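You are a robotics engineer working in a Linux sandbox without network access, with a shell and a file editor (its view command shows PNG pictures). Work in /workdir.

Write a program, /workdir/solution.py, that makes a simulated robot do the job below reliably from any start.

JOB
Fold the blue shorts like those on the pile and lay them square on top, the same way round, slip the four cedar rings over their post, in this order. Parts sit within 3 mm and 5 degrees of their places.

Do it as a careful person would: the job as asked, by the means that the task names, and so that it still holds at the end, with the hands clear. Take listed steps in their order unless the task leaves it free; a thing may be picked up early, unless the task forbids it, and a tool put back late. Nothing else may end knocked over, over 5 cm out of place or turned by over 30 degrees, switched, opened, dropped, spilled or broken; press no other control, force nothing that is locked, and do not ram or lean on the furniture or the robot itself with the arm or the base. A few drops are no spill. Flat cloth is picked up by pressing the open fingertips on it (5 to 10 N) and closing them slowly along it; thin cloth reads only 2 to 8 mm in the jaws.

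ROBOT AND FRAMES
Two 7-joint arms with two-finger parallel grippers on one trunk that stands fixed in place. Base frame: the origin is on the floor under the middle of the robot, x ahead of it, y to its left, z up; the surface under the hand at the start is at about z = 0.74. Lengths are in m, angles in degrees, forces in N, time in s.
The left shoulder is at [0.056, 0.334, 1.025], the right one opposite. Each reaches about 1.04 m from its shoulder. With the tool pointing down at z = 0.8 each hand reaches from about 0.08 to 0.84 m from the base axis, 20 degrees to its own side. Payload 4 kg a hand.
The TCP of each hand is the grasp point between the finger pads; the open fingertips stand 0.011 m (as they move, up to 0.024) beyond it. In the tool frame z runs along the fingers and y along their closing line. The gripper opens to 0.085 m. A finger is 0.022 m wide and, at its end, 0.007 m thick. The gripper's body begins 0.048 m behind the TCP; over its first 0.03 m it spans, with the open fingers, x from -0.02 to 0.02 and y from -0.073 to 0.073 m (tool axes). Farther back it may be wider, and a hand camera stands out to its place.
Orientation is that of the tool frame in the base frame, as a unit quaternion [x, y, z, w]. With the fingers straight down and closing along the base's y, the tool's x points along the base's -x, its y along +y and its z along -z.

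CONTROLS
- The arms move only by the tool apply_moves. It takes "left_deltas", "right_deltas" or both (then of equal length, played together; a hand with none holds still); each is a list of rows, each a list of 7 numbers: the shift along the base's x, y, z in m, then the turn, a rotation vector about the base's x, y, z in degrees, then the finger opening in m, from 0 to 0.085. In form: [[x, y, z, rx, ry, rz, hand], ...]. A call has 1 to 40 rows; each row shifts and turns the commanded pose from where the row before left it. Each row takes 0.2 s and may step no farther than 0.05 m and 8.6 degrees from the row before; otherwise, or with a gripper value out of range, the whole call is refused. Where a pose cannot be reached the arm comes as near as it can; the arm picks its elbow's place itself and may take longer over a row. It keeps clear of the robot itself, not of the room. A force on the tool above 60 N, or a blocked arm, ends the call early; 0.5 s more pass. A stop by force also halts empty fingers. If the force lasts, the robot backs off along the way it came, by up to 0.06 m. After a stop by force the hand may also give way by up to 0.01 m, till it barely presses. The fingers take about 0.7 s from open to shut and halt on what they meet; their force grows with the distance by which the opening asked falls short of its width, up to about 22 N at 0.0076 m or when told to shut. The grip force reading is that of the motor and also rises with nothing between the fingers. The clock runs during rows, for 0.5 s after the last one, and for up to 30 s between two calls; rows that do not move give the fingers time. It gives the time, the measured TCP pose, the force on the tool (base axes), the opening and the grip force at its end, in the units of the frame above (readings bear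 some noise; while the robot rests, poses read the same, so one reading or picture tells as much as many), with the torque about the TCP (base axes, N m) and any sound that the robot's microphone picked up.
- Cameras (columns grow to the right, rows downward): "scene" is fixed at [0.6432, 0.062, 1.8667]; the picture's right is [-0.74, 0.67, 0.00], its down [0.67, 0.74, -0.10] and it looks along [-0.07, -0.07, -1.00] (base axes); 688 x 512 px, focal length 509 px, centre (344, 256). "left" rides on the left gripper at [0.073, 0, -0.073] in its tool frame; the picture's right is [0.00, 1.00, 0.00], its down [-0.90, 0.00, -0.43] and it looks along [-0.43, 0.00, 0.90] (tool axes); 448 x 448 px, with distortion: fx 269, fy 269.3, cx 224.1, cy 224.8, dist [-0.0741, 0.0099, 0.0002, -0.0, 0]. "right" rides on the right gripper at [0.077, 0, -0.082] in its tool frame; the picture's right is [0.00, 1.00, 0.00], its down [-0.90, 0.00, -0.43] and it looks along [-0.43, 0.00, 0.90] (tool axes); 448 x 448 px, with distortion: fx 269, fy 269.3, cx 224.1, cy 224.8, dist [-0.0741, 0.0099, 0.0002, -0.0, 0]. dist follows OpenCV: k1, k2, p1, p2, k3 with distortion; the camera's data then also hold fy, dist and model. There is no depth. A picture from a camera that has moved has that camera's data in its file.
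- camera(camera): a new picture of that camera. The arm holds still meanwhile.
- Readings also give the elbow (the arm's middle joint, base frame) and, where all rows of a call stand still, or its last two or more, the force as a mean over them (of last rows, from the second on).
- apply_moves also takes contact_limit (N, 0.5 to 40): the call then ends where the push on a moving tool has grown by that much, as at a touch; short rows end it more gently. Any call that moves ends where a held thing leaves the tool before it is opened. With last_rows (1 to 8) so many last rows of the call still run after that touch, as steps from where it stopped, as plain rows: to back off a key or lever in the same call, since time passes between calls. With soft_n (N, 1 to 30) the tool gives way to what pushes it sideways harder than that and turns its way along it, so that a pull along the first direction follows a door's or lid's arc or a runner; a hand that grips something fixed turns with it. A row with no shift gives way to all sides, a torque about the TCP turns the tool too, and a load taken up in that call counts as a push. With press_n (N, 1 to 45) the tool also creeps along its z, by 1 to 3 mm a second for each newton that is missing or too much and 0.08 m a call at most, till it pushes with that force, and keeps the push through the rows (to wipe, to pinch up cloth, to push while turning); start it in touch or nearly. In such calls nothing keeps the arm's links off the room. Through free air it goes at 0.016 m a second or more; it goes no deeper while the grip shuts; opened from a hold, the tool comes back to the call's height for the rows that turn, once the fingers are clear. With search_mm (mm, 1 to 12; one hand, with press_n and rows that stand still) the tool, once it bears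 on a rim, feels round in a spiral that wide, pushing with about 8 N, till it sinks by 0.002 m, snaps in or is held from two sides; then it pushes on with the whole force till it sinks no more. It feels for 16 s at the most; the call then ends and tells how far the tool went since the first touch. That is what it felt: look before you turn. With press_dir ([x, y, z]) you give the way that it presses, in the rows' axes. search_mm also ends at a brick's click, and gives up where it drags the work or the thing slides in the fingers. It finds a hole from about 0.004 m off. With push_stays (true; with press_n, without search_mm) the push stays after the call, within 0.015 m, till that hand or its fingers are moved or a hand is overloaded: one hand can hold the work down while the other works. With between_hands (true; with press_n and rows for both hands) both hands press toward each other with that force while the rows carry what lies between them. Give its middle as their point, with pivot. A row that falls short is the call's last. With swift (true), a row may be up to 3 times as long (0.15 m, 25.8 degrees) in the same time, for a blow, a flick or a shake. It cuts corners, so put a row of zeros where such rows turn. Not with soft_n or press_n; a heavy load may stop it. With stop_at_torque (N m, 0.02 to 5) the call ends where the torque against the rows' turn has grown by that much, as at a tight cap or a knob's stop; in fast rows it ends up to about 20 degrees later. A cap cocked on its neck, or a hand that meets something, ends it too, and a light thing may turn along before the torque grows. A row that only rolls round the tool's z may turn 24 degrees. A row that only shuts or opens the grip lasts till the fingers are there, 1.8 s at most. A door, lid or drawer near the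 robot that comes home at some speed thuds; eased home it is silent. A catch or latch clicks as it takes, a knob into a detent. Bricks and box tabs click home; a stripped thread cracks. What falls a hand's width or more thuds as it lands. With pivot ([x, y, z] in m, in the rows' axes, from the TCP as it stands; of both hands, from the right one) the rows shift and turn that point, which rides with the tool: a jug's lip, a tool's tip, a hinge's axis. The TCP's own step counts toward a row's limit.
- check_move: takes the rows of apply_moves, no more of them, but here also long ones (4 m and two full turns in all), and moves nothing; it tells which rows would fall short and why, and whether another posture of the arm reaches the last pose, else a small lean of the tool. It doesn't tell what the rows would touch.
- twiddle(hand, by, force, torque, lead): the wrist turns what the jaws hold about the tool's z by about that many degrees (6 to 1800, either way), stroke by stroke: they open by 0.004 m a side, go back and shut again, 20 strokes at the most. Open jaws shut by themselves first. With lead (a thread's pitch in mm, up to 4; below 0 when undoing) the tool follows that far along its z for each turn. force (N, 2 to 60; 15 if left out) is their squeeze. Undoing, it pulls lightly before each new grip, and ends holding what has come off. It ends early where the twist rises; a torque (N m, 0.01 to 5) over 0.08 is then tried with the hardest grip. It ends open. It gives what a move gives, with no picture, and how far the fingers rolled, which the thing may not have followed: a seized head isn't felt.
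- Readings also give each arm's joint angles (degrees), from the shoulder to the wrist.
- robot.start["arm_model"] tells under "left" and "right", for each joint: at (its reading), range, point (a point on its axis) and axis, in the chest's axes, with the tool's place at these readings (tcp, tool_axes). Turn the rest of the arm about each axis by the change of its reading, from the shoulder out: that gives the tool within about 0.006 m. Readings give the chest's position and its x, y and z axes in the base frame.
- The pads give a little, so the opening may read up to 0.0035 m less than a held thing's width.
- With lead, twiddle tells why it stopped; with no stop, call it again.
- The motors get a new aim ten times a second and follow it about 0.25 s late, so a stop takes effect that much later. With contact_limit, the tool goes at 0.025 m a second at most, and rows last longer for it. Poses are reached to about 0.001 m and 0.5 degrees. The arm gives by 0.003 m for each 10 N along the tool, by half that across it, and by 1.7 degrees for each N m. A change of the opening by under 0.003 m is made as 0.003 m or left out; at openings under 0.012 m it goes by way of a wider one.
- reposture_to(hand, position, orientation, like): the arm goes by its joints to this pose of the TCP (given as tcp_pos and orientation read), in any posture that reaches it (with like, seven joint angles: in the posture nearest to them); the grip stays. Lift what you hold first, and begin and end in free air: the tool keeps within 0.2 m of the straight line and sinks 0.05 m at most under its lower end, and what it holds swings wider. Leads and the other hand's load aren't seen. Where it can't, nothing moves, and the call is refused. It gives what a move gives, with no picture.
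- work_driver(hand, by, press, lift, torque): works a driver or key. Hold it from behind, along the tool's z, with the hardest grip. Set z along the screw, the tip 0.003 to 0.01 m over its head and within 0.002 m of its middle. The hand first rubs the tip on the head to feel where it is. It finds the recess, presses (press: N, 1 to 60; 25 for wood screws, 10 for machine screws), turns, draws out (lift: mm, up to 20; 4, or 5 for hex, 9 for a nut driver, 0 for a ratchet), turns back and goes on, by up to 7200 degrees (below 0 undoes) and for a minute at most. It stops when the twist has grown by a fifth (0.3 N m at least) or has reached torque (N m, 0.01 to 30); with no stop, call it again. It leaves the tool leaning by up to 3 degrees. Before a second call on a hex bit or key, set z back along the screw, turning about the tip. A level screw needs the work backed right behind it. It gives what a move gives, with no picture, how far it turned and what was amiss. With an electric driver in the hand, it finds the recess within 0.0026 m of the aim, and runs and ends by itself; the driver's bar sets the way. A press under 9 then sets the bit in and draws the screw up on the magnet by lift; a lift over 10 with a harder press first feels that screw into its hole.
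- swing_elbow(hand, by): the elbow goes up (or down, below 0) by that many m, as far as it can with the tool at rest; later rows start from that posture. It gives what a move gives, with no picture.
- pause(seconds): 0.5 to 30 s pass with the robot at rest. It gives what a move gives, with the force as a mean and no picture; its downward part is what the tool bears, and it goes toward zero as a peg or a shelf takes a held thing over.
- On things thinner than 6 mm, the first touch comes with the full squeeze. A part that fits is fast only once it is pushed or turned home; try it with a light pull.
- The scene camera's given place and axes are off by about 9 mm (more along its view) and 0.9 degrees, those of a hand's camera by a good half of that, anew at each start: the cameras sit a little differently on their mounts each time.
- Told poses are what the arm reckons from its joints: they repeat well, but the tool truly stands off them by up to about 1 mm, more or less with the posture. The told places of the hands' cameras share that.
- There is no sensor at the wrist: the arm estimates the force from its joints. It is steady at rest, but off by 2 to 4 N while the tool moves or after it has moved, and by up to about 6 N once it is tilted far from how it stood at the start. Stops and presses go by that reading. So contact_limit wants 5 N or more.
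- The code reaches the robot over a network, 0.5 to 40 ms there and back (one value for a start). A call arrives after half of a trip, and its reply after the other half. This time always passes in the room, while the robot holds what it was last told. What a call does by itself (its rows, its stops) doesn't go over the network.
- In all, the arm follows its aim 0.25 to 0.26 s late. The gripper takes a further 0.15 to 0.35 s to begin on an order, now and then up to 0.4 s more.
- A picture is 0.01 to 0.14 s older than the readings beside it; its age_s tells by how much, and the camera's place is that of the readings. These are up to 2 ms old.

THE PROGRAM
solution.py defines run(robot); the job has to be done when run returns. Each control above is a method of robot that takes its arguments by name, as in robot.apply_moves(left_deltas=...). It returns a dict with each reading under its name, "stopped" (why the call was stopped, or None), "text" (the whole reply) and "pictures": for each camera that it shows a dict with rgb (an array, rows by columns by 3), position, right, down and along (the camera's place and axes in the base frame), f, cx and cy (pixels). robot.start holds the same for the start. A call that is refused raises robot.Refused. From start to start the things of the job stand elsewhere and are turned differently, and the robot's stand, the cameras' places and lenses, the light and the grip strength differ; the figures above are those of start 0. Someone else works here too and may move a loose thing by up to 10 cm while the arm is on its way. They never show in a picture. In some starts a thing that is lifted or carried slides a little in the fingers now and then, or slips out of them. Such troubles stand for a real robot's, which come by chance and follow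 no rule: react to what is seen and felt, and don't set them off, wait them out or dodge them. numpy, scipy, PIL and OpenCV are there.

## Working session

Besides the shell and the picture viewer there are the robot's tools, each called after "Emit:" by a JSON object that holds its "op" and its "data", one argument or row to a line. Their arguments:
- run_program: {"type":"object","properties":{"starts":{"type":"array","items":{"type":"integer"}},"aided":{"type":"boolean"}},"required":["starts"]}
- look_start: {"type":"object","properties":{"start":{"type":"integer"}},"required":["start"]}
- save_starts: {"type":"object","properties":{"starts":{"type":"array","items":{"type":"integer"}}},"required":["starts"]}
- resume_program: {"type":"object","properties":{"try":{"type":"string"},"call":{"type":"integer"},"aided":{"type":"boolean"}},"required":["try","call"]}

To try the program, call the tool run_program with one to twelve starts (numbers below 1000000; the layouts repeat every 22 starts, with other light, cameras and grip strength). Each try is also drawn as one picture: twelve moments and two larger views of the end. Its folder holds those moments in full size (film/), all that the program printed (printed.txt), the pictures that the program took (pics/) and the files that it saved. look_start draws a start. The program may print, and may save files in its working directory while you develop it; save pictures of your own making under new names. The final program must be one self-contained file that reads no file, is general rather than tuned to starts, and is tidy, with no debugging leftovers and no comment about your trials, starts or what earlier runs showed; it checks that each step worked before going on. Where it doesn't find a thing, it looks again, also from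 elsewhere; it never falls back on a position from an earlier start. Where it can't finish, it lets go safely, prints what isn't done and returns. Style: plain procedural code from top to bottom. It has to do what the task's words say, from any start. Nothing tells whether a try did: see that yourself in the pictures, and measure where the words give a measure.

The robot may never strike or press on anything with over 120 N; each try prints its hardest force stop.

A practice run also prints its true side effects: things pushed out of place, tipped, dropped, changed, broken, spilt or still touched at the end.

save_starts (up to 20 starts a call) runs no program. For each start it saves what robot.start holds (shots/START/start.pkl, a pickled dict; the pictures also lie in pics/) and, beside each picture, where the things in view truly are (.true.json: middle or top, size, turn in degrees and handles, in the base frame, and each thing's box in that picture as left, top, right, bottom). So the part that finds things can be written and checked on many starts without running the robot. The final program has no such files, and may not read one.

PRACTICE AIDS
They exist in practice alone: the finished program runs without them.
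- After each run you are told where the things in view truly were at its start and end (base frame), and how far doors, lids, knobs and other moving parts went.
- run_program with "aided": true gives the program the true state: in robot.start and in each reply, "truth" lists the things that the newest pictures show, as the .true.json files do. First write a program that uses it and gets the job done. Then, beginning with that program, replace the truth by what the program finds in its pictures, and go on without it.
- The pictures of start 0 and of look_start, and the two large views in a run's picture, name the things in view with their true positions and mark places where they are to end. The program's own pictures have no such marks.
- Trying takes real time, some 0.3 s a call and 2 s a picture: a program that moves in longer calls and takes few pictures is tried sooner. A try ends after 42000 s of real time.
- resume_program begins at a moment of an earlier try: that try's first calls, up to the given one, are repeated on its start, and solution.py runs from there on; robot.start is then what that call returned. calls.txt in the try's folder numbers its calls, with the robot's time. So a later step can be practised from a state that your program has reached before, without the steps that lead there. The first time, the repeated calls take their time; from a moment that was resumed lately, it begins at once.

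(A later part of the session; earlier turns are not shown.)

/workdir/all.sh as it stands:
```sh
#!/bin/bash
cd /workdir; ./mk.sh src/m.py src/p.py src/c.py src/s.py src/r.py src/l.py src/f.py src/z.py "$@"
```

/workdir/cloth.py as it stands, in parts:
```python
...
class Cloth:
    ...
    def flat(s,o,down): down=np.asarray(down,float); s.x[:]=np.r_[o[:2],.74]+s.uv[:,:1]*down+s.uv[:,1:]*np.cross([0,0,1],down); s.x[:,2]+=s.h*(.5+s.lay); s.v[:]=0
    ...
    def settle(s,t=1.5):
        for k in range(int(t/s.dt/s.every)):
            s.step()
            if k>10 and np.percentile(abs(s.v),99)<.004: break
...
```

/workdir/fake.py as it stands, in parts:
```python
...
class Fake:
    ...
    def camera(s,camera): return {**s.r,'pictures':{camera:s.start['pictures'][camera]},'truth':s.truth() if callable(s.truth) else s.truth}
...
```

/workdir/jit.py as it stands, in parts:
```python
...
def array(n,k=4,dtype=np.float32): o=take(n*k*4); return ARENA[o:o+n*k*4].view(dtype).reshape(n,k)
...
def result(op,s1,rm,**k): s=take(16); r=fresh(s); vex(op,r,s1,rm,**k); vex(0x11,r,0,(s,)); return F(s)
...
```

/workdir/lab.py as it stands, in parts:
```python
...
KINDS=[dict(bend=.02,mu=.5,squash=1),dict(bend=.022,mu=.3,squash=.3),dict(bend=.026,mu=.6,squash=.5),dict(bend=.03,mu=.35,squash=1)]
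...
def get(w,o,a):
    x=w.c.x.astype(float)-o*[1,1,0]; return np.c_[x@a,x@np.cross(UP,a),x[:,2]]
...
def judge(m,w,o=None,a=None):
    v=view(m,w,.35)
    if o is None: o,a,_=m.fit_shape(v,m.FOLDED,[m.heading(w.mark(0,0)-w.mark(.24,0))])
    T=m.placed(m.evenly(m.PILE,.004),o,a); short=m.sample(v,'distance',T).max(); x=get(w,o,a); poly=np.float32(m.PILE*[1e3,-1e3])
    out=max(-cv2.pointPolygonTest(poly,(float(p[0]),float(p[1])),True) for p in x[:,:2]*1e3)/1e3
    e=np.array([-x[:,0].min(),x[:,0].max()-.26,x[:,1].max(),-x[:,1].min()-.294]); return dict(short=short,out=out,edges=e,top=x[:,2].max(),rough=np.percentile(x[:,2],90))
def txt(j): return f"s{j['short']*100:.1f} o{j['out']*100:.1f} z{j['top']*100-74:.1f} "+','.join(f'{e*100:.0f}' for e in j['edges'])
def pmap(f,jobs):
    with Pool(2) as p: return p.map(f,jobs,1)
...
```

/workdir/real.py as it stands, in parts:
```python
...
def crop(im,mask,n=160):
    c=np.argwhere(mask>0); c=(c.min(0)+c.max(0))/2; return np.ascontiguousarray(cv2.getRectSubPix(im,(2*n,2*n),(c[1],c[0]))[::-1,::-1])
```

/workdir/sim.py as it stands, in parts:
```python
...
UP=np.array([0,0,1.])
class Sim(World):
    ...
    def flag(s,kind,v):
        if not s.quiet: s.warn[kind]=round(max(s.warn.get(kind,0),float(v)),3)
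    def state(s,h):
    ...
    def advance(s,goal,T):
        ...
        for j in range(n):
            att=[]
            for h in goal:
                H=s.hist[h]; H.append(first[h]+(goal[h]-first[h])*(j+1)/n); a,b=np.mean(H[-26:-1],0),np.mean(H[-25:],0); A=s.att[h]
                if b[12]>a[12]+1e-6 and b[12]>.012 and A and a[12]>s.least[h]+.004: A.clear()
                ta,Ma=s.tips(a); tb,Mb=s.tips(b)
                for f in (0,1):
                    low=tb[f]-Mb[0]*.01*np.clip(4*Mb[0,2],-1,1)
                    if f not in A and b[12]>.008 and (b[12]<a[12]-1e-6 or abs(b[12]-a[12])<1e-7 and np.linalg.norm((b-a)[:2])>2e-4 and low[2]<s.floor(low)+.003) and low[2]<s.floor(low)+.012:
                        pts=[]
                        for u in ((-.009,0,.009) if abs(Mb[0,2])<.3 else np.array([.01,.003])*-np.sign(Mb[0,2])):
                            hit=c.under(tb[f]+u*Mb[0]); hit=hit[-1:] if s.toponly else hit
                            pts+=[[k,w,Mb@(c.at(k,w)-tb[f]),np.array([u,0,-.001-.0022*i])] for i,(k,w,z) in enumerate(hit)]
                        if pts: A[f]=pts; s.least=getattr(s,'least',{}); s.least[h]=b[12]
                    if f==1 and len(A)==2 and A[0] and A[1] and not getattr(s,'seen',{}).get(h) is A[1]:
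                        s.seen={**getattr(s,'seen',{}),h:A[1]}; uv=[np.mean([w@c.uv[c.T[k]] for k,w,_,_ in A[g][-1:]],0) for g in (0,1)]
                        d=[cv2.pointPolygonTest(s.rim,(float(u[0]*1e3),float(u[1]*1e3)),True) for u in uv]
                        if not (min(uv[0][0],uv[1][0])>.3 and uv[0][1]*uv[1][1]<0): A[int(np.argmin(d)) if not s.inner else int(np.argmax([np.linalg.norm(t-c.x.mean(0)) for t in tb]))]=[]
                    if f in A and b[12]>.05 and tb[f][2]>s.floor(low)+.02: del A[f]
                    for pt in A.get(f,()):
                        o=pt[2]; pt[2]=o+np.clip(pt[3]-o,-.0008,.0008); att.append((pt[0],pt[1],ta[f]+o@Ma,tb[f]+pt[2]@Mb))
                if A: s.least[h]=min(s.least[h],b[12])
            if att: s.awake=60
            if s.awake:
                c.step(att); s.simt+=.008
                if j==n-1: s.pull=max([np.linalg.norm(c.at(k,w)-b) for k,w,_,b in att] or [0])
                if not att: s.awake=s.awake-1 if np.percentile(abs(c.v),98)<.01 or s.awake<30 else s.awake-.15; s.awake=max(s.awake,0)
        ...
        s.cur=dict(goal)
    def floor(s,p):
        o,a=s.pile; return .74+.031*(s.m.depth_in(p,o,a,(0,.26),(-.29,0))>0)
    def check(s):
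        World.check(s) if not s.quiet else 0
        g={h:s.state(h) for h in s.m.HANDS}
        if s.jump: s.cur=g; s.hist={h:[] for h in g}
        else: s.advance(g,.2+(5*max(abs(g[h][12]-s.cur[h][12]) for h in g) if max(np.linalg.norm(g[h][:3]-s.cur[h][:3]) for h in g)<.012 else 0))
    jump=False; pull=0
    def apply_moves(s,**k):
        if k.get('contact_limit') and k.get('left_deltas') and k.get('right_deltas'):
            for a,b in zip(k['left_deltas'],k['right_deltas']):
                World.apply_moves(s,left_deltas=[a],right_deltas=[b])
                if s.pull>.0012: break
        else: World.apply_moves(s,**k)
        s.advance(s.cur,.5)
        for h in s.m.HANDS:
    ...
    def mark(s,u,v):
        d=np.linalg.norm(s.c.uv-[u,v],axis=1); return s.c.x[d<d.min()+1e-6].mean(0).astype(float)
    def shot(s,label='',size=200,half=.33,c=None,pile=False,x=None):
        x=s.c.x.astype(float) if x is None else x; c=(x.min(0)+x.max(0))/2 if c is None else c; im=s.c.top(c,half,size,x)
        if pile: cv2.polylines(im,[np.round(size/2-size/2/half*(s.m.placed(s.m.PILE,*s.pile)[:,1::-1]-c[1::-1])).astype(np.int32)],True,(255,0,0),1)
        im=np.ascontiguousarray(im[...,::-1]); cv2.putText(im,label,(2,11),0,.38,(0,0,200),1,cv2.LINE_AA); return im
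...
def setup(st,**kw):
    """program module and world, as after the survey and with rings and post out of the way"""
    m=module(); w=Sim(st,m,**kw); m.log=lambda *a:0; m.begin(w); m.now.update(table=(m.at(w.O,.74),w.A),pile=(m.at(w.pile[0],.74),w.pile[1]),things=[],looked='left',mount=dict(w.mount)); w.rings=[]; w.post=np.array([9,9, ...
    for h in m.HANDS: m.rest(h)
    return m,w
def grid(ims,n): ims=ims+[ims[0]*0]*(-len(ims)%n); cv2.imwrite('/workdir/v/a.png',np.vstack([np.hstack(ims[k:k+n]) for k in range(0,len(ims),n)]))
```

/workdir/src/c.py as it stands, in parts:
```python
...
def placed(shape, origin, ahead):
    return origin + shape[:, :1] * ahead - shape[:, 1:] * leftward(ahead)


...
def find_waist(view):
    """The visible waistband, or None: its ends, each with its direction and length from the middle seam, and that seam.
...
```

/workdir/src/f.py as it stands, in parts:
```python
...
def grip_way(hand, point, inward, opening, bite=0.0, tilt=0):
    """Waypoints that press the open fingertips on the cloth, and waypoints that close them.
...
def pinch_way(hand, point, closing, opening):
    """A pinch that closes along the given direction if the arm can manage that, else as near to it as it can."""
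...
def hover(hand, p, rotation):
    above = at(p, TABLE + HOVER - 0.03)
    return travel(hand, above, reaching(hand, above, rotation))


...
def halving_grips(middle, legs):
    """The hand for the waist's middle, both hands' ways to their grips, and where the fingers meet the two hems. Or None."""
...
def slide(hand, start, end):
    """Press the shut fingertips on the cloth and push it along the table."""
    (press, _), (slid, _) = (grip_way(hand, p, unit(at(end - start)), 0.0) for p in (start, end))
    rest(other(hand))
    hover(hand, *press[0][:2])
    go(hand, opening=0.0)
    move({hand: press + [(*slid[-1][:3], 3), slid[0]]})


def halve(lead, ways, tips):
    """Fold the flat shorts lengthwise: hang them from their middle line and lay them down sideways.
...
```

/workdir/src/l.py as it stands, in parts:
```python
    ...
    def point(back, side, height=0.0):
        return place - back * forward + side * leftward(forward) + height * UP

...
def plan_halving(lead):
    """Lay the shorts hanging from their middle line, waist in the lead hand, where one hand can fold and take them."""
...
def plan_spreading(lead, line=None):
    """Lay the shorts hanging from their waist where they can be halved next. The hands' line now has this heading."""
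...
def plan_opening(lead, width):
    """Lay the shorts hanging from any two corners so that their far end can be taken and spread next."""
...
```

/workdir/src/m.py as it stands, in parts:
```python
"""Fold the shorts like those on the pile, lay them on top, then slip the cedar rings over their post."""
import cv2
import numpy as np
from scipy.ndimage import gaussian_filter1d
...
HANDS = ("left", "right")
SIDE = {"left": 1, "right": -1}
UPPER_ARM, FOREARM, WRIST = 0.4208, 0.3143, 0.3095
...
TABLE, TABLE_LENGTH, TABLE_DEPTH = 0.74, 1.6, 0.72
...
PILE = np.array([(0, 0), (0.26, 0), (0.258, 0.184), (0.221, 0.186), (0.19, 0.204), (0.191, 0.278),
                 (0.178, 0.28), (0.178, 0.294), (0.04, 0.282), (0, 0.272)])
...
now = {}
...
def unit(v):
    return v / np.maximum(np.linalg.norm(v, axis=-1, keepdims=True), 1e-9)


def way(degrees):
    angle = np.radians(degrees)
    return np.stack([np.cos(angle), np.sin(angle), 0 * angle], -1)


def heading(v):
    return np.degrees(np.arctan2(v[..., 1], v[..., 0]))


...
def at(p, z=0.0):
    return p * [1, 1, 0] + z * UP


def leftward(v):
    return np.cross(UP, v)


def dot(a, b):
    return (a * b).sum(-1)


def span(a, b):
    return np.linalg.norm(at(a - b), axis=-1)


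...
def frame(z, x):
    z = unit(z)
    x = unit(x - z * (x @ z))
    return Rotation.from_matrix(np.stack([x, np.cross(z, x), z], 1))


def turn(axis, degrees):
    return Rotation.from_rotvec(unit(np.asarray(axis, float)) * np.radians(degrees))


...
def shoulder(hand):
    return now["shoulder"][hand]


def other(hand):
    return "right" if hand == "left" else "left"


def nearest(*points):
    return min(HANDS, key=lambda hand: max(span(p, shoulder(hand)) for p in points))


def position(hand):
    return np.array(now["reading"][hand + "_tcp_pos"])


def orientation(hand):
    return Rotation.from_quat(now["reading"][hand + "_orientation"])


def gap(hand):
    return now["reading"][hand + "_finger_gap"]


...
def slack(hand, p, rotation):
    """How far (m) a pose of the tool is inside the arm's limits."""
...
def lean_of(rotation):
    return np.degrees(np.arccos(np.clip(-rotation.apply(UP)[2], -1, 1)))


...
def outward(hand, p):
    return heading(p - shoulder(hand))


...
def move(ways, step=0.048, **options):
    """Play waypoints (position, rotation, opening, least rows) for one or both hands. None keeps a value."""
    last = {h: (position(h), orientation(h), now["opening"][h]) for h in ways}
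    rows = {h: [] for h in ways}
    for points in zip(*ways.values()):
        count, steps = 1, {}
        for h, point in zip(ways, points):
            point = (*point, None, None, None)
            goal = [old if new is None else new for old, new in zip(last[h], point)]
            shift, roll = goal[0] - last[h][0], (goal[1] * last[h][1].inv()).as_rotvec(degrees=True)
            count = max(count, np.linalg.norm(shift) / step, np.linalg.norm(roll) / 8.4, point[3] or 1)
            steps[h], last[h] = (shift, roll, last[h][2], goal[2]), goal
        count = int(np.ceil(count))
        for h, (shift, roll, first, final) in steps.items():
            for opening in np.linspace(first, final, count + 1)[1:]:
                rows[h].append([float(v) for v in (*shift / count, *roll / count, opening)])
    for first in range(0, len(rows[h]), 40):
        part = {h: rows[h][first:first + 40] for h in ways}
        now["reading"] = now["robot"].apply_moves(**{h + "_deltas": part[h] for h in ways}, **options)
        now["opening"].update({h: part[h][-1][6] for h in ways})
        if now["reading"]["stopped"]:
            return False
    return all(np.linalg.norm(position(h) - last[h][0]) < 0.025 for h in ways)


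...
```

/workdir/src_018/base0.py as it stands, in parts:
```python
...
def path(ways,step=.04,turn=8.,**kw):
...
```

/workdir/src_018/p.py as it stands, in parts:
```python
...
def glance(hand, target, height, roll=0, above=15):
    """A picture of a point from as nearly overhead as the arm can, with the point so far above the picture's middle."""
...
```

View /workdir/v/a.png

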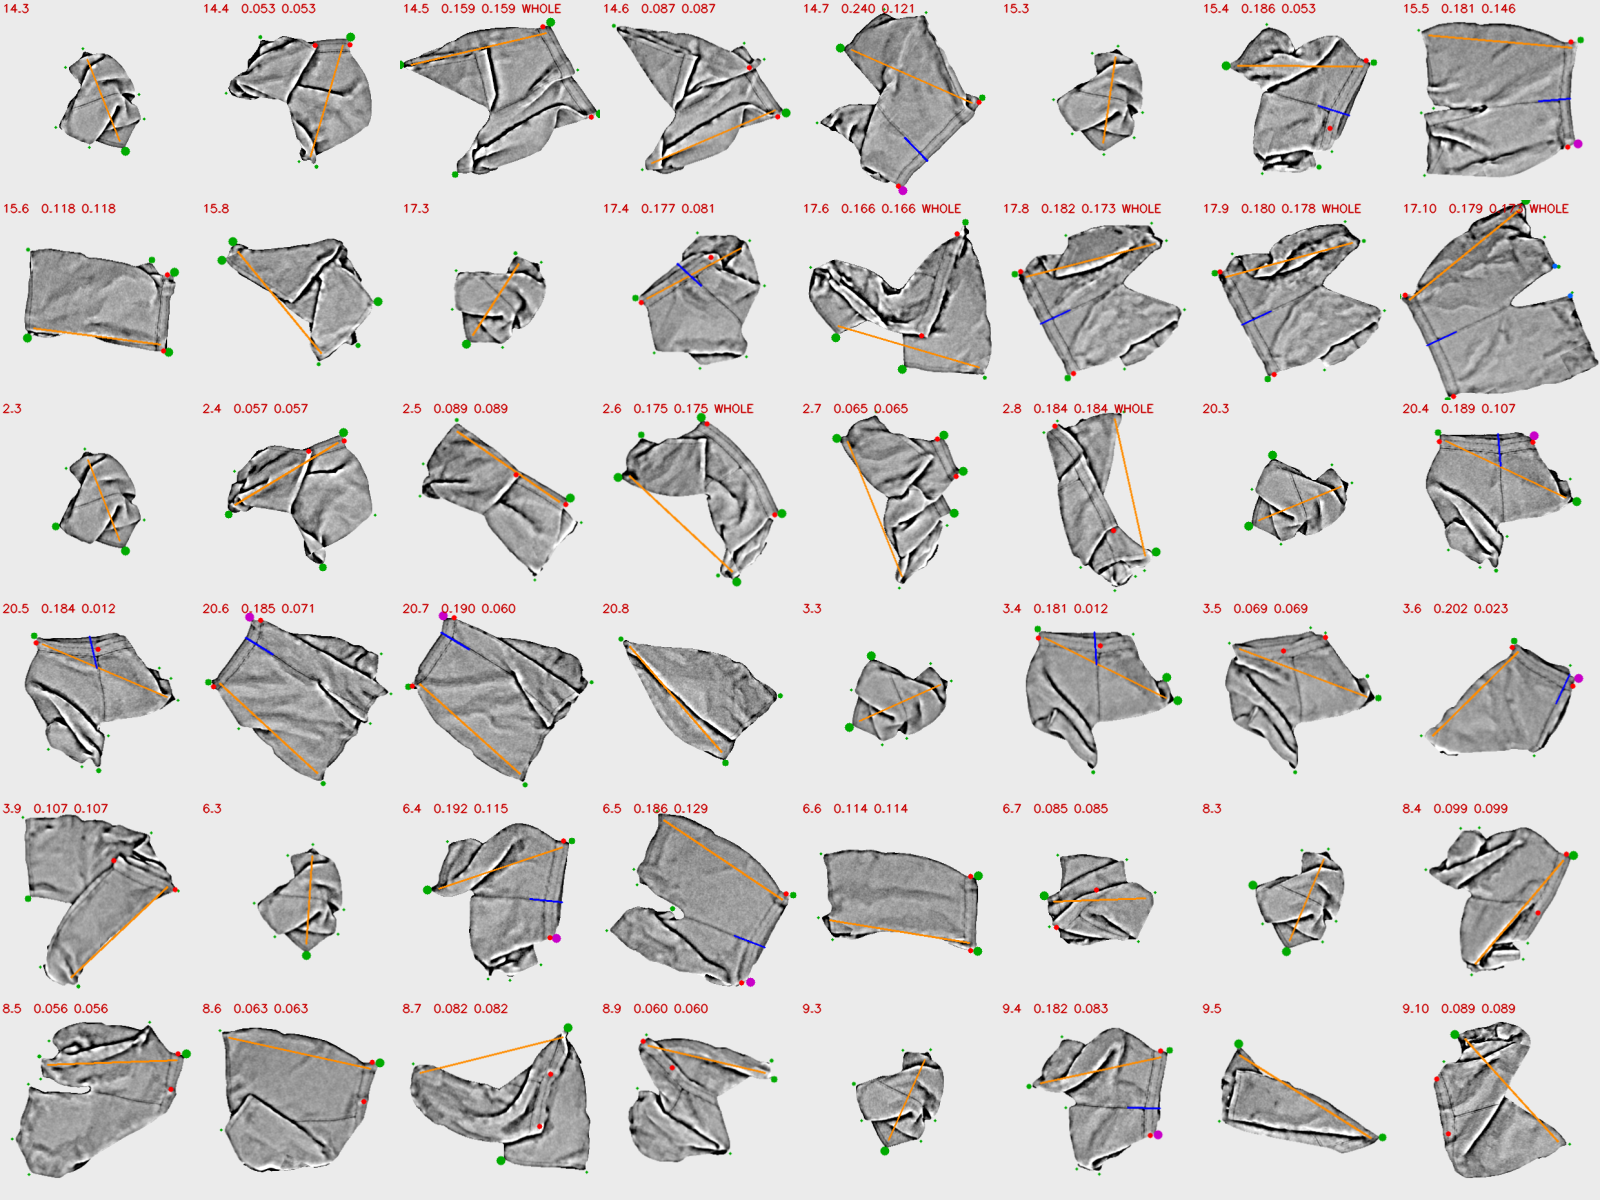

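```bash
cd /workdir && cat > x6.py <<'EOF'
# spread, halve, flip, stack in the local model
from lab import *
from fake import truth0
import traceback
def job(A):
    st,kind,steps=A; m,w=setup(st,**KINDS[kind]); m.STEPS=steps; m.now['halving']={h:m.plan_halving(h) for h in m.HANDS}; m.now['spreading']={h:m.plan_spreading(h) for h in m.HANDS}
    c,p,f=min((m.plan_opening(h,.45) for h in m.HANDS),key=lambda c:c[0]); d=m.way(m.heading(f)+35); w.c.flat(p-.2*f-.25*d,d); w.c.settle(); m.now['shorts']=np.array([m.at(w.c.x.mean(0),.74)])
    ims=[w.shot(f'{st} k{kind}',size=150)]; out=[]; t=time.time(); fl=m.find_legs; n=[0]
    def once(*a): n[0]+=1; return fl(*a) if n[0]>1 else None
    m.find_legs=once
    def wrap(n):
        f=getattr(m,n)
        def g(*a):
            t0=w.simt; k=len(out); r=f(*a)
            if len(out)==k: out.append(f'{n[:6]}({w.simt-t0:.0f})'); ims.append(w.shot(n[:5]+(' '+txt(judge(m,w,*m.now['pile'])) if n=='stack' else ''),size=150,pile=n=='stack',half=.22 if n in('stack','fold_across') else .33))
            return r
        setattr(m,n,g)
    for q in ('open_out','spread','halve','fold_across','stack','take_up','fetch'): wrap(q)
    try: r=m.fold_shorts()
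    except Exception: r=traceback.format_exc()
    print(A,r,*out,w.warn,f'cpu {time.time()-t:.0f}',txt(judge(m,w,*m.now['pile'])) if r is True else '',flush=True); ims=ims[:1]+ims[1:][-5:]; return np.hstack(ims+[ims[0]*0]*(6-len(ims)))
if __name__=='__main__':
    grid(pmap(job,[(int(s),3-k%2,3) for k,s in enumerate(sys.argv[1:])]),2)
EOF
cat > src/d.py <<'EOF'


# ---------------------------------------------------------------- dev
import time, os, pickle, traceback
T0 = time.time()
def fmt(x):
    if isinstance(x, (np.ndarray, float, np.floating)): return np.round(np.asarray(x, float), 3).tolist()
    if isinstance(x, (tuple, list)): return [fmt(y) for y in x]
    if isinstance(x, dict): return '<view>' if 'mask' in x else '<pic>' if 'rgb' in x else '<ways>' if 'left' in x and isinstance(x['left'], tuple) else {k: fmt(v) for k, v in x.items()}
    if isinstance(x, Rotation): return 'R'
    return x
def log(*a):
    with open("log.txt", "a") as f: print(*[fmt(x) for x in a], file=f)
def note(tag, *hands):
    r = now["reading"]
    extra = [l for l in r['text'].split('\n') if l and not l.startswith(('stops so far', 'left_', 'right_', 'chest', 'time_s')) and 'allow a turn' not in l]
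    log(f"   {tag} t={r['time_s']} real={time.time()-T0:.0f}", *[f"{h[0]}:{np.round(r[h+'_tcp_pos'],3).tolist()} lean{lean_of(orientation(h)):.0f} F{r[h+'_force']} g{r[h+'_finger_gap']}" for h in hands], extra or '')
_move, _travel = move, travel
def move(ways, **k):
    ok = _move(ways, **k); note('move' if ok else 'MOVE!', *ways); return ok
def travel(hand, p, rotation):
    ok = _travel(hand, p, rotation)
    if not ok: note('TRAVEL!', hand); log('   wanted', p)
    return ok
def photo(hand, tag=""):
    r = now["robot"].camera(camera=hand); now["n"] = now.get("n", 0) + 1
    if not tag: now["looked"] = hand
    p = dict(r["pictures"][hand], camera=hand, gap=gap(hand) if hand in HANDS else 0)
    for t in r.get("truth") or []:
        if t["name"] == "blue shorts": now["true"] = t
    pickle.dump(dict(pic=p, truth=r.get("truth"), mount=now["mount"][hand], t=now["reading"]["time_s"]), open(f"s{now['n']:03d}{tag}.pkl", "wb"))
    if tag: log("   PHOTO", now["n"], tag, hand)
    return p
_look = look
def look(*a, **k):
    v = _look(*a, **k); now["v"] = now.get("v", 0) + 1
    log("VIEW", now["v"], "pic", now["n"], v and v["area"], {k: now.get("true", {}).get(k) for k in ("own_corners", "neck", "top_z", "lies_open")})
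    if v: np.savez_compressed(f"v{now['v']:02d}.npz", origin=v["points"][0, 0], rgb=np.clip(v["rgb"], 0, 255).astype(np.uint8), mask=v["mask"])
    return v
def traced(name, args=True, result=True):
    f = globals()[name]
    def g(*a, **k):
        if args: log(">", name, f"real={time.time()-T0:.0f}", *(a if args is True else args(*a)))
        r = f(*a, **k)
        if result: log("<", name, r if result is True else result(r))
        return r
    globals()[name] = g
for n in ("calibrate", "shift", "thread", "lay", "halve", "stack", "fold_across", "fetch", "take_up", "slide", "tauten", "make_room", "return_post", "thread_rings"): traced(n)
for n in ("fit_shape", "find_legs", "find_table", "list_things", "grip", "spot", "fold_shorts", "find_waist"): traced(n, False)
traced("spread", lambda *a: (), False); traced("open_out", lambda *a: a[2:], False)
_survey = survey
def survey():
    ok = _survey(); log("SURVEY", ok, now["mount"], now.get("pile")); pickle.dump({k: now.get(k) for k in ("table", "pile", "mount", "things")}, open("world.pkl", "wb")); return ok
START = int(("x_start0" + os.getcwd()).split("start")[-1].split("_")[0].split("/")[0])
CAP = 1e9
_find_shorts = find_shorts
def find_shorts(*a):
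    v = _find_shorts(*a)
    if time.time() - T0 > CAP + 1200 * (a[0] == 0.44): raise TimeoutError
    return v
_fold_shorts = fold_shorts
def fold_shorts():
    try: return _fold_shorts()
    except TimeoutError: log("TIME"); return False
    except Exception: log(traceback.format_exc()); print("EXC"); return False
_run = run
def run(robot):
    try: _run(robot)
    except Exception: log(traceback.format_exc()); print("EXC")
def watch(hand, points):
    """the idle hand looks at the work from its side"""
    target = at(np.mean(points, 0), TABLE + .12); best = (9, None)
    for a in range(10, 90, 10):
        for r in (.45, .52, .6, .68):
            for z in (.98, 1.08):
                eye = at(shoulder(hand) + r * way(a * SIDE[hand]), z); R = frame(target - eye, UP) * turn([0, 1, 0], 15); p = eye - R.apply([.075, 0, -.078])
                line = np.vstack([np.linspace(q, shoulder(other(hand)), 8) for q in points]); arm = np.linspace(p, p - WRIST * R.apply(UP), 5)
                if slack(hand, p, R) > .01 and span(line[:, None], arm).min() > .36 and (arm - now["table"][0]).dot(now["table"][1]).max() < .5: best = min(best, (span(eye, target), p, R), key=lambda b: b[0])
    if best[1] is not None: travel(hand, *best[1:]); return True
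_grip, _carry, _rest = grip, carry, rest
def grip(ways):
    if now.get("watch") and len(ways) == 1:
        (hand,) = ways; rest(other(hand)); hover(hand, *ways[hand][0][0][:2])
        now["eye"] = watch(other(hand), [ways[hand][0][0][0], now["watch"][0]]) and other(hand)
    return _grip(ways)
def rest(hand):
    if now.get("eye") != hand: _rest(hand)
def carry(ways):
    ok = _carry(ways)
    if len(ways) == 1:
        photo("scene", "_carry")
        if now.get("eye"): photo(now["eye"], "_side")
    return ok
def watched(name, point):
    f = globals()[name]
    def g(*a):
        now["watch"] = [point(*a)]; r = f(*a); now["watch"] = now["eye"] = None; return r
    globals()[name] = g
watched("stack", lambda *a: placed(PILE, *now["pile"]).mean(0)); watched("fold_across", lambda v, o, a: o + .5 * a - .09 * leftward(a))
EOF
cat > src/v1.py <<'EOF'
CAP = 5700
VARIANTS = [(.04, 12, 10, 50), (.055, 10, 10, 50), (.04, 20, 45, 55), (.03, 15, 0, 40)]
def variant(): 
    global FOLD_BITE, FOLD_TILT, HANG_TILT, END_TILT
    now["variant"] = now.get("variant", {0:0,1:1,2:2,3:3,6:0,8:1,9:2,11:3,14:0,15:1,17:2,20:3}.get(START % 22, 0) - 1) + 1
    FOLD_BITE, FOLD_TILT, HANG_TILT, END_TILT = VARIANTS[now["variant"] % 4]; log("VARIANT", VARIANTS[now["variant"] % 4])
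_stack = stack
def stack(*a):
    variant(); return _stack(*a)
def lies_neatly():
    c = placed(PILE, *now["pile"]).mean(0); look(c, .42, .04, pile=True); photo(now["looked"], "_end"); glance(nearest(c), c, .3, 60); photo("scene", "_end")
    log("TRUTH", now.get("true"))
    return time.time() - T0 > CAP - 2400
def thread_rings(): return False
EOF
export OMP_NUM_THREADS=1; time python x6.py 6 0 2 13 3 14 20 9 7 10
```

```text
(0, 2, 3) False spread(10) halve(2) halve(2) {'reach': 0.01} cpu 17 
(6, 3, 3) False spread(12) halve(2) halve(2) {} cpu 17 
(13, 2, 3) False open_o(12) open_o(12) fetch(6) {} cpu 22 
(2, 3, 3) False open_o(12) open_o(11) open_o(10) {} cpu 25 
(3, 3, 3) False spread(11) halve(2) spread(11) {} cpu 21 
(14, 2, 3) False fetch(5) open_o(12) open_o(10) {} cpu 21 
(20, 3, 3) False spread(11) halve(2) spread(11) {} cpu 21 
(9, 2, 3) False spread(12) halve(2) spread(11) {'reach': 0.038} cpu 21 
(7, 3, 3) False fetch(5) open_o(12) open_o(11) {} cpu 21 
(10, 2, 3) False spread(11) halve(2) spread(11) {} cpu 20 
real	2m1.658s
user	3m55.582s
sys	0m1.760s
```

View /workdir/v/a.png

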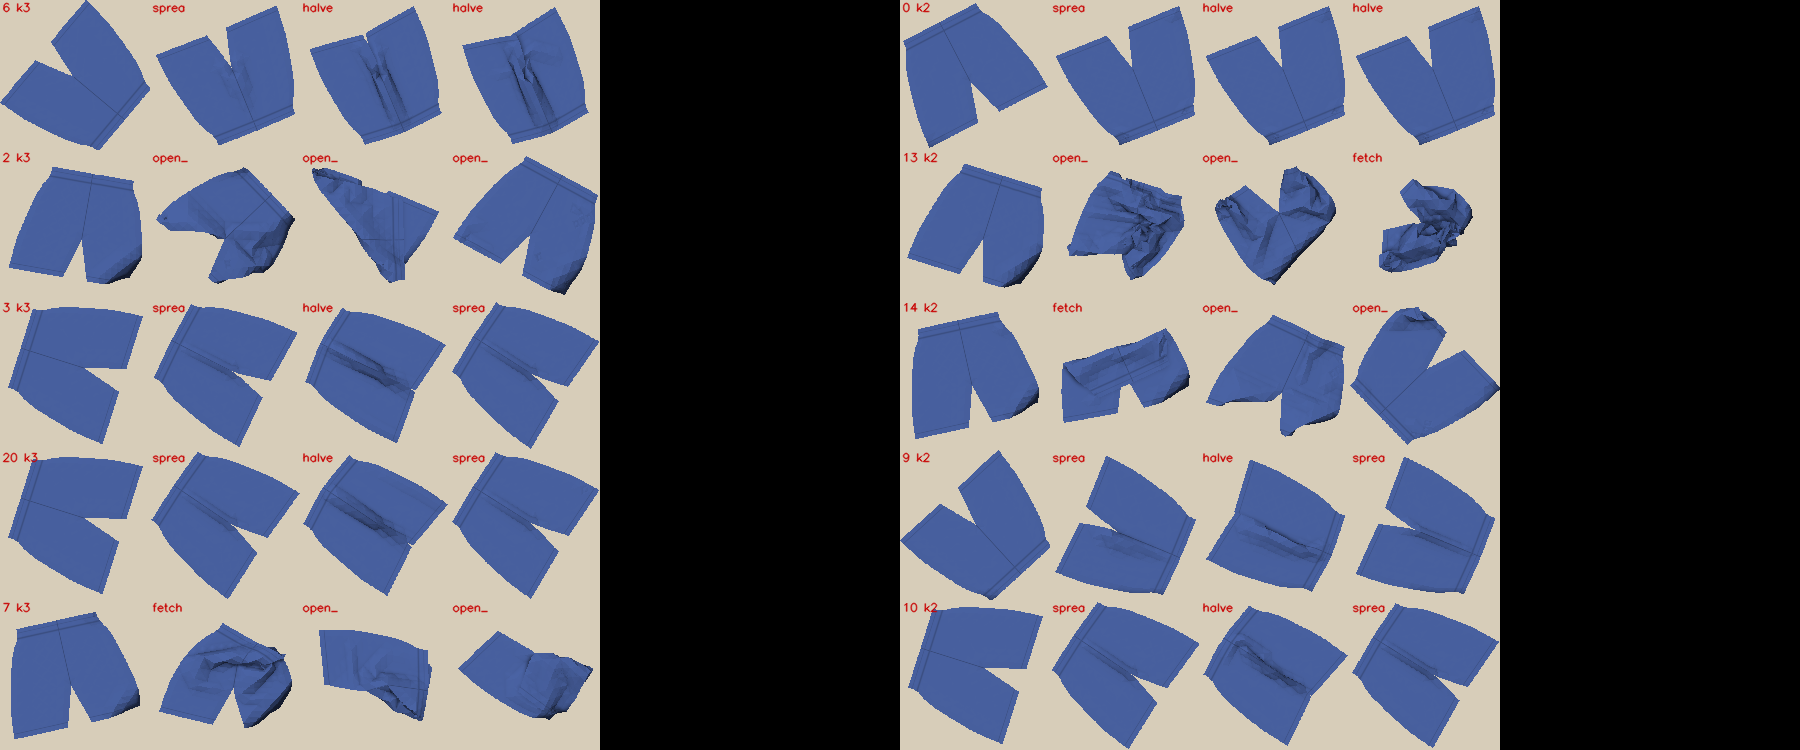

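```bash
cd /workdir && python - <<'EOF'
s=open('src/f.py').read()
s=s.replace("(grip_way(hand, p, unit(at(end - start)), 0.0) for p in (start, end))","(pinch_way(hand, p, way(outward(hand, p) + 90), 0.0) for p in (start, end))")
open('src/f.py','w').write(s)
s=open('sim.py').read()
s=s.replace("if f not in A and b[12]>.008 and (","if f not in A and (b[12]>.008 or s.wipe and f==0) and (").replace("if f in A and b[12]>.05 and tb[f][2]>s.floor(low)+.02: del A[f]","if f in A and (b[12]>.05 and tb[f][2]>s.floor(low)+.02 or s.wipe and low[2]>s.floor(low)+.004): del A[f]").replace("jump=False; pull=0","jump=False; pull=0; wipe=False")
s=s.replace("    for h in m.HANDS: m.rest(h)\n","    for h in m.HANDS: m.rest(h)\n    sl=m.slide\n    def slide(*a): w.wipe=True; sl(*a); w.wipe=False; w.att[a[0]].clear()\n    m.slide=slide\n")
s=s.replace("        if not s.quiet: s.warn[kind]=","        kind=kind+':'+''.join([f.function for f in __import__('inspect').stack(0) if f.function in ('open_out','spread','halve','fold_across','stack','look','fetch','take_up','slide')][:1])\n        if not s.quiet: s.warn[kind]=")
open('sim.py','w').write(s)
s=open('x6.py').read()
s=s.replace("d=m.way(m.heading(f)+35); w.c.flat(p-.2*f-.25*d,d)","d=f; w.c.flat(p-.45*f,d)")
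open('x6.py','w').write(s)
EOF
./all.sh; export OMP_NUM_THREADS=1; time python x6.py 6 0 2 13 3 14 20 9 7 10
```

```text
(0, 2, 3) False spread(11) halve(5) spread(12) {} cpu 22 
(6, 3, 3) False spread(12) halve(5) spread(12) {} cpu 22 
(2, 3, 3) False open_o(12) spread(14) open_o(10) {'j7:spread': 172.362, 'close:spread': 0.007, 'wall:open_out': 0.652} cpu 26 
(13, 2, 3) False open_o(12) open_o(11) open_o(12) {} cpu 26 
(3, 3, 3) False spread(11) halve(5) spread(11) {} cpu 22 
(14, 2, 3) False open_o(12) open_o(12) spread(12) {} cpu 26 
(20, 3, 3) False spread(10) halve(5) spread(11) {} cpu 22 
(9, 2, 3) False spread(12) halve(5) spread(12) {} cpu 22 
(7, 3, 3) False open_o(11) spread(12) halve(6) {} cpu 23 
(10, 2, 3) False spread(10) halve(5) spread(11) {} cpu 22 
real	2m16.240s
user	4m22.595s
sys	0m1.448s
```

View /workdir/v/a.png

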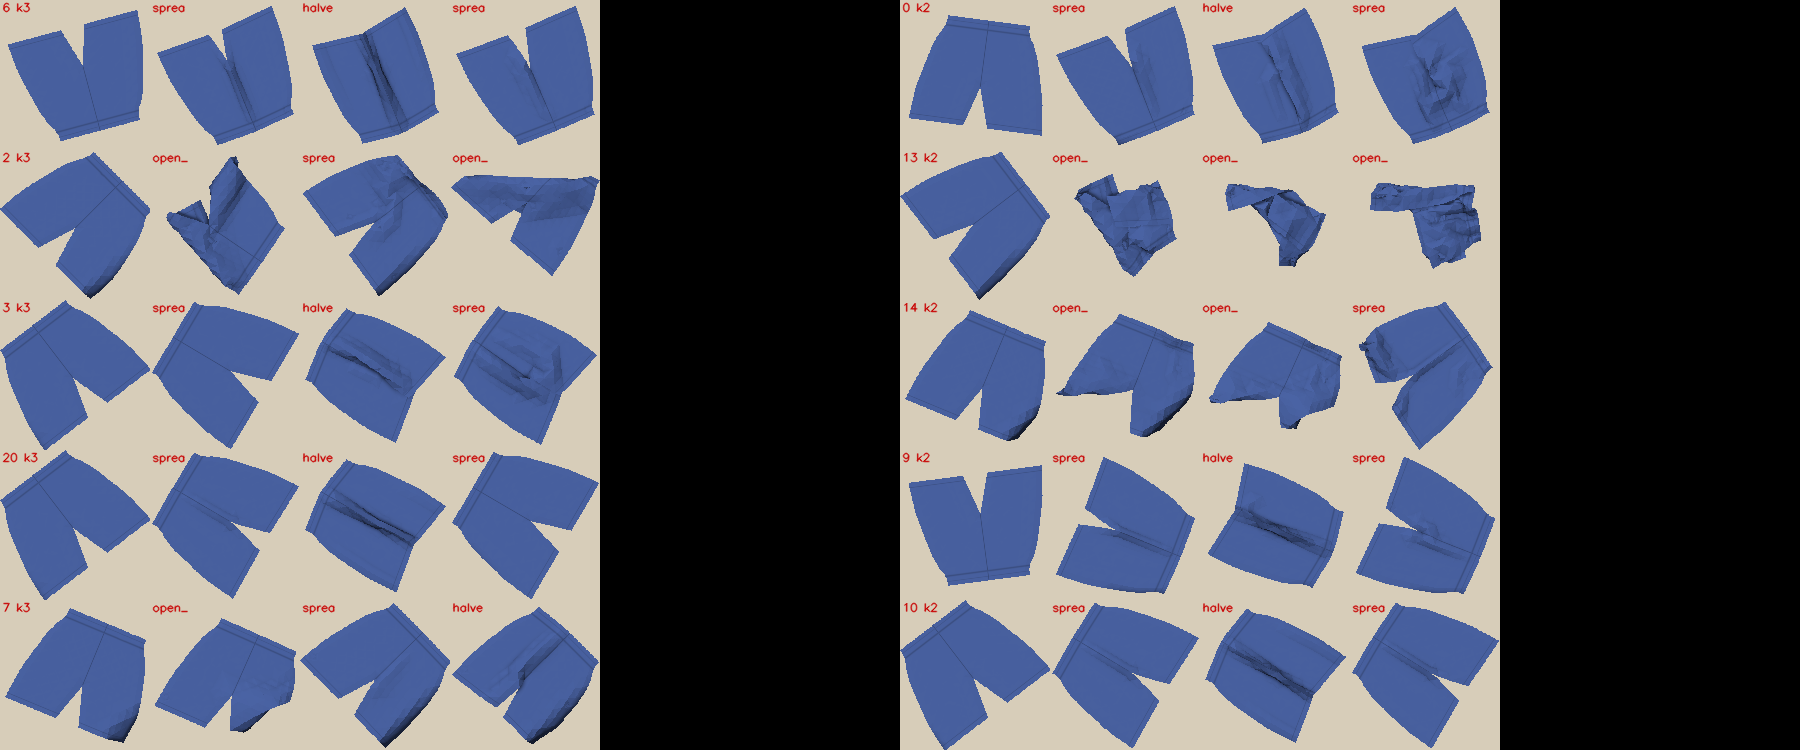

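```bash
cd /workdir && cat > /tmp/dbg.py <<'EOF'
import sys; sys.path.insert(0,'/workdir')
from lab import *
for st in (6,2):
    m,w=setup(st,**KINDS[3]); m.now['halving']={h:m.plan_halving(h) for h in m.HANDS}; m.now['spreading']={h:m.plan_spreading(h) for h in m.HANDS}
    if st==6:
        c,p,f=min(m.now['spreading'].values(),key=lambda c:c[0]); w.c.flat(p,-f); w.c.settle()
        mv=m.move
        def move(ways,**k):
            r=mv(ways,**k); print(r,[(h,np.round(m.position(h),3),m.gap(h),m.now['opening'][h],{f:len(a) for f,a in w.att[h].items()}) for h in ways]); return r
        m.move=move; print(m.halve(*m.halving_grips(w.mark(0,0),[w.mark(.467,.055),w.mark(.467,-.055)])))
    else:
        c,p,f=min((m.plan_opening(h,.45) for h in m.HANDS),key=lambda c:c[0]); w.c.flat(p-.45*f,f); w.c.settle(); v=m.look(m.at(w.c.x.mean(0).astype(float),.74),.48); print(m.find_waist(v),w.mark(0,.18),w.mark(0,-.18))
        import real; cv2.imwrite('/workdir/v/a.png',real.crop(v['rgb'],v['mask'],200)[...,::-1].clip(0,255).astype(np.uint8))
EOF
python /tmp/dbg.py
```

```text
True [('left', array([0.542, 0.281, 0.87 ]), 0.0, 0.0, {})]
True [('left', array([0.577, 0.301, 0.815]), 0.0, 0.0, {})]
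True [('left', array([0.577, 0.301, 0.9  ]), 0.085, 0.085, {})]
True [('left', array([0.672, 0.356, 0.87 ]), 0.0, 0.0, {})]
True [('left', array([0.638, 0.336, 0.815]), 0.0, 0.0, {})]
True [('left', array([0.638, 0.336, 0.9  ]), 0.085, 0.085, {})]
True [('right', array([ 0.829, -0.06 ,  0.763]), 0.05500000000000001, 0.05500000000000001, {}), ('left', array([0.607, 0.318, 0.752]), 0.085, 0.085, {})]
True [('right', array([ 0.821, -0.049,  0.766]), 0.02766666666666667, 0.02766666666666667, {1: 4, 0: 0}), ('left', array([0.607, 0.318, 0.764]), 0.006, 0.0, {0: 6, 1: 6})]
True [('right', array([ 0.821, -0.049,  0.9  ]), 0.085, 0.085, {}), ('left', array([0.607, 0.318, 0.9  ]), 0.085, 0.085, {})]
None
{'ends': [{'point': array([0.7040065 , 0.48158593, 0.745     ]), 'along': array([ 0.70710678,  0.70710678, -0.        ]), 'run': np.float64(-0.007123925817633948), 'length': np.float64(0.03999999999999994)}, {'point': array([0.54702879, 0.32460822, 0.745     ]), 'along': array([-0.70710678, -0.70710678,  0.        ]), 'run': np.float64(0.2148760741823661), 'length': np.float64(0.1820000000000001)}], 'seam': (array([0.68845015, 0.44057374, 0.745     ]), array([-0.70710678,  0.70710678, -0.        ])), 'whole': False} [0.55973983 0.31152117 0.74131948] [0.81283629 0.56448007 0.74220002]
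```

View /workdir/v/a.png

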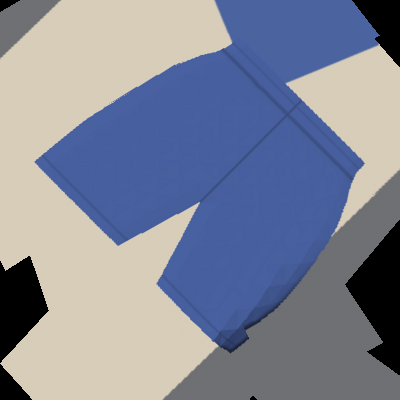

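```bash
cd /workdir && python - <<'EOF'
s=open('src/m.py').read()
s=s.replace("import cv2\n","from itertools import zip_longest\n\nimport cv2\n",1).replace("for points in zip(*ways.values()):","for points in zip_longest(*ways.values(), fillvalue=(None,)):")
open('src/m.py','w').write(s)
EOF
./all.sh; export OMP_NUM_THREADS=1; time python x6.py 6 0 3 9 7 10 1 17; cat plans.py | head -30
```

```text
(6, 3, 3) True spread(12) halve(13) fold_a(7) stack(11) {} cpu 32 s2.8 o3.5 z9.8 -0,-1,0,-2
(0, 2, 3) True spread(11) halve(13) fold_a(7) stack(12) {} cpu 32 s6.7 o3.3 z11.7 -1,-0,-2,-1
(3, 3, 3) True spread(11) halve(13) fold_a(7) stack(10) {} cpu 30 s5.1 o3.3 z13.3 -1,-0,1,1
(9, 2, 3) True spread(12) halve(12) fold_a(7) stack(12) {'j7:stack': 166.265} cpu 33 s3.3 o2.0 z9.0 -1,1,-1,0
(10, 2, 3) True spread(10) halve(13) fold_a(7) stack(10) {'j7:stack': 178.846} cpu 33 s2.6 o2.2 z9.5 0,0,0,-0
(7, 3, 3) True open_o(11) spread(12) halve(13) fold_a(7) stack(11) {} cpu 42 s7.1 o7.2 z16.2 -1,5,-1,3
(1, 3, 3) True spread(12) halve(12) fold_a(7) stack(12) {'j7:': 173.629} cpu 33 s6.7 o4.9 z12.3 -2,1,-2,-2
(17, 2, 3) True spread(12) halve(12) fold_a(7) stack(11) {} cpu 32 s8.6 o4.0 z10.8 1,2,-3,-1
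import sys,numpy as np,cv2,pickle
from fake import module,truth0,Fake
from world import TAB,PILES
FLAT=np.array([(0,-.178),(.04,-.185),(.26,-.27),(.46,-.285),(.46,-.03),(.28,0),(.46,.03),(.46,.285),(.26,.27),(.04,.185),(0,.178)])
def setup(st):
    m=module(); m.begin(Fake(st)); T=truth0(st); a,d=TAB[st]; A=m.way(a); L=m.leftward(A); heap=m.at(np.array([t for t in T if t['name']=='blue shorts'][0]['centre']))
    m.now.update(table=(m.at(A*d+L*(heap@L),.74),A),pile=(m.at(np.r_[PILES[st][0][:2],0],.74),m.way(PILES[st][1])),things=[]); return m,heap
if __name__=='__main__':
  ims=[]
  for st in map(int,sys.argv[1:]):
    m,heap=setup(st); im=np.full((330,400,3),255,np.uint8); S=200
    px=lambda P: np.round(np.c_[200-np.atleast_2d(P)[:,1]*S,290-np.atleast_2d(P)[:,0]*S]).astype(np.int32)
    def poly(P,c): cv2.polylines(im,[px(P)],True,c,1,cv2.LINE_AA)
    poly(np.array([m.on_table(u,v) for u,v in ((0,-.8),(0,.8),(.72,.8),(.72,-.8))]),(0,0,0)); poly(m.placed(m.FOLDED,*m.now['pile']),(200,0,0))
    for h in m.HANDS: cv2.circle(im,tuple(px(m.shoulder(h))[0]),int(.7*S),(200,200,200)); cv2.circle(im,tuple(px(m.shoulder(h))[0]),3,(0,0,0),-1)
    H=m.now['halving']={h:m.plan_halving(h) for h in m.HANDS}; Sp=m.now['spreading']={h:m.plan_spreading(h) for h in m.HANDS}; O={h:m.plan_opening(h,.3) for h in m.HANDS}
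    print(st,*[f"{n} "+' '.join(f"{h[0]}{D[h][0]:.2f}" for h in D) for n,D in (('half',H),('spread',Sp),('open',O))],sep=' | ')
    c,p,f=min(Sp.values(),key=lambda x:x[0]); poly(m.placed(FLAT,p,-f),(0,150,0))
    lead=min(m.HANDS,key=lambda h:m.halving_cost(h,p,p-.43*f)+H[h][0]); c,p,f=H[lead]; poly(m.placed(m.HALVED,p+m.leftward(f)*.23,-m.leftward(f)),(0,0,255))
    c,p,f=min(O.values(),key=lambda x:x[0]); poly(m.placed(np.array([(0,-.15),(.42,-.23),(.42,.23),(0,.15)]),p,-f),(0,200,255))
    cv2.putText(im,f"{st} lead {lead}",(5,15),0,.5,(0,0,0)); ims.append(im)
  while len(ims)%3: ims.append(ims[0]*0+255)
  cv2.imwrite('v/a.png',np.vstack([np.hstack(ims[k:k+3]) for k in range(0,len(ims),3)]))
real	2m30.548s
user	4m48.874s
sys	0m1.604s
```

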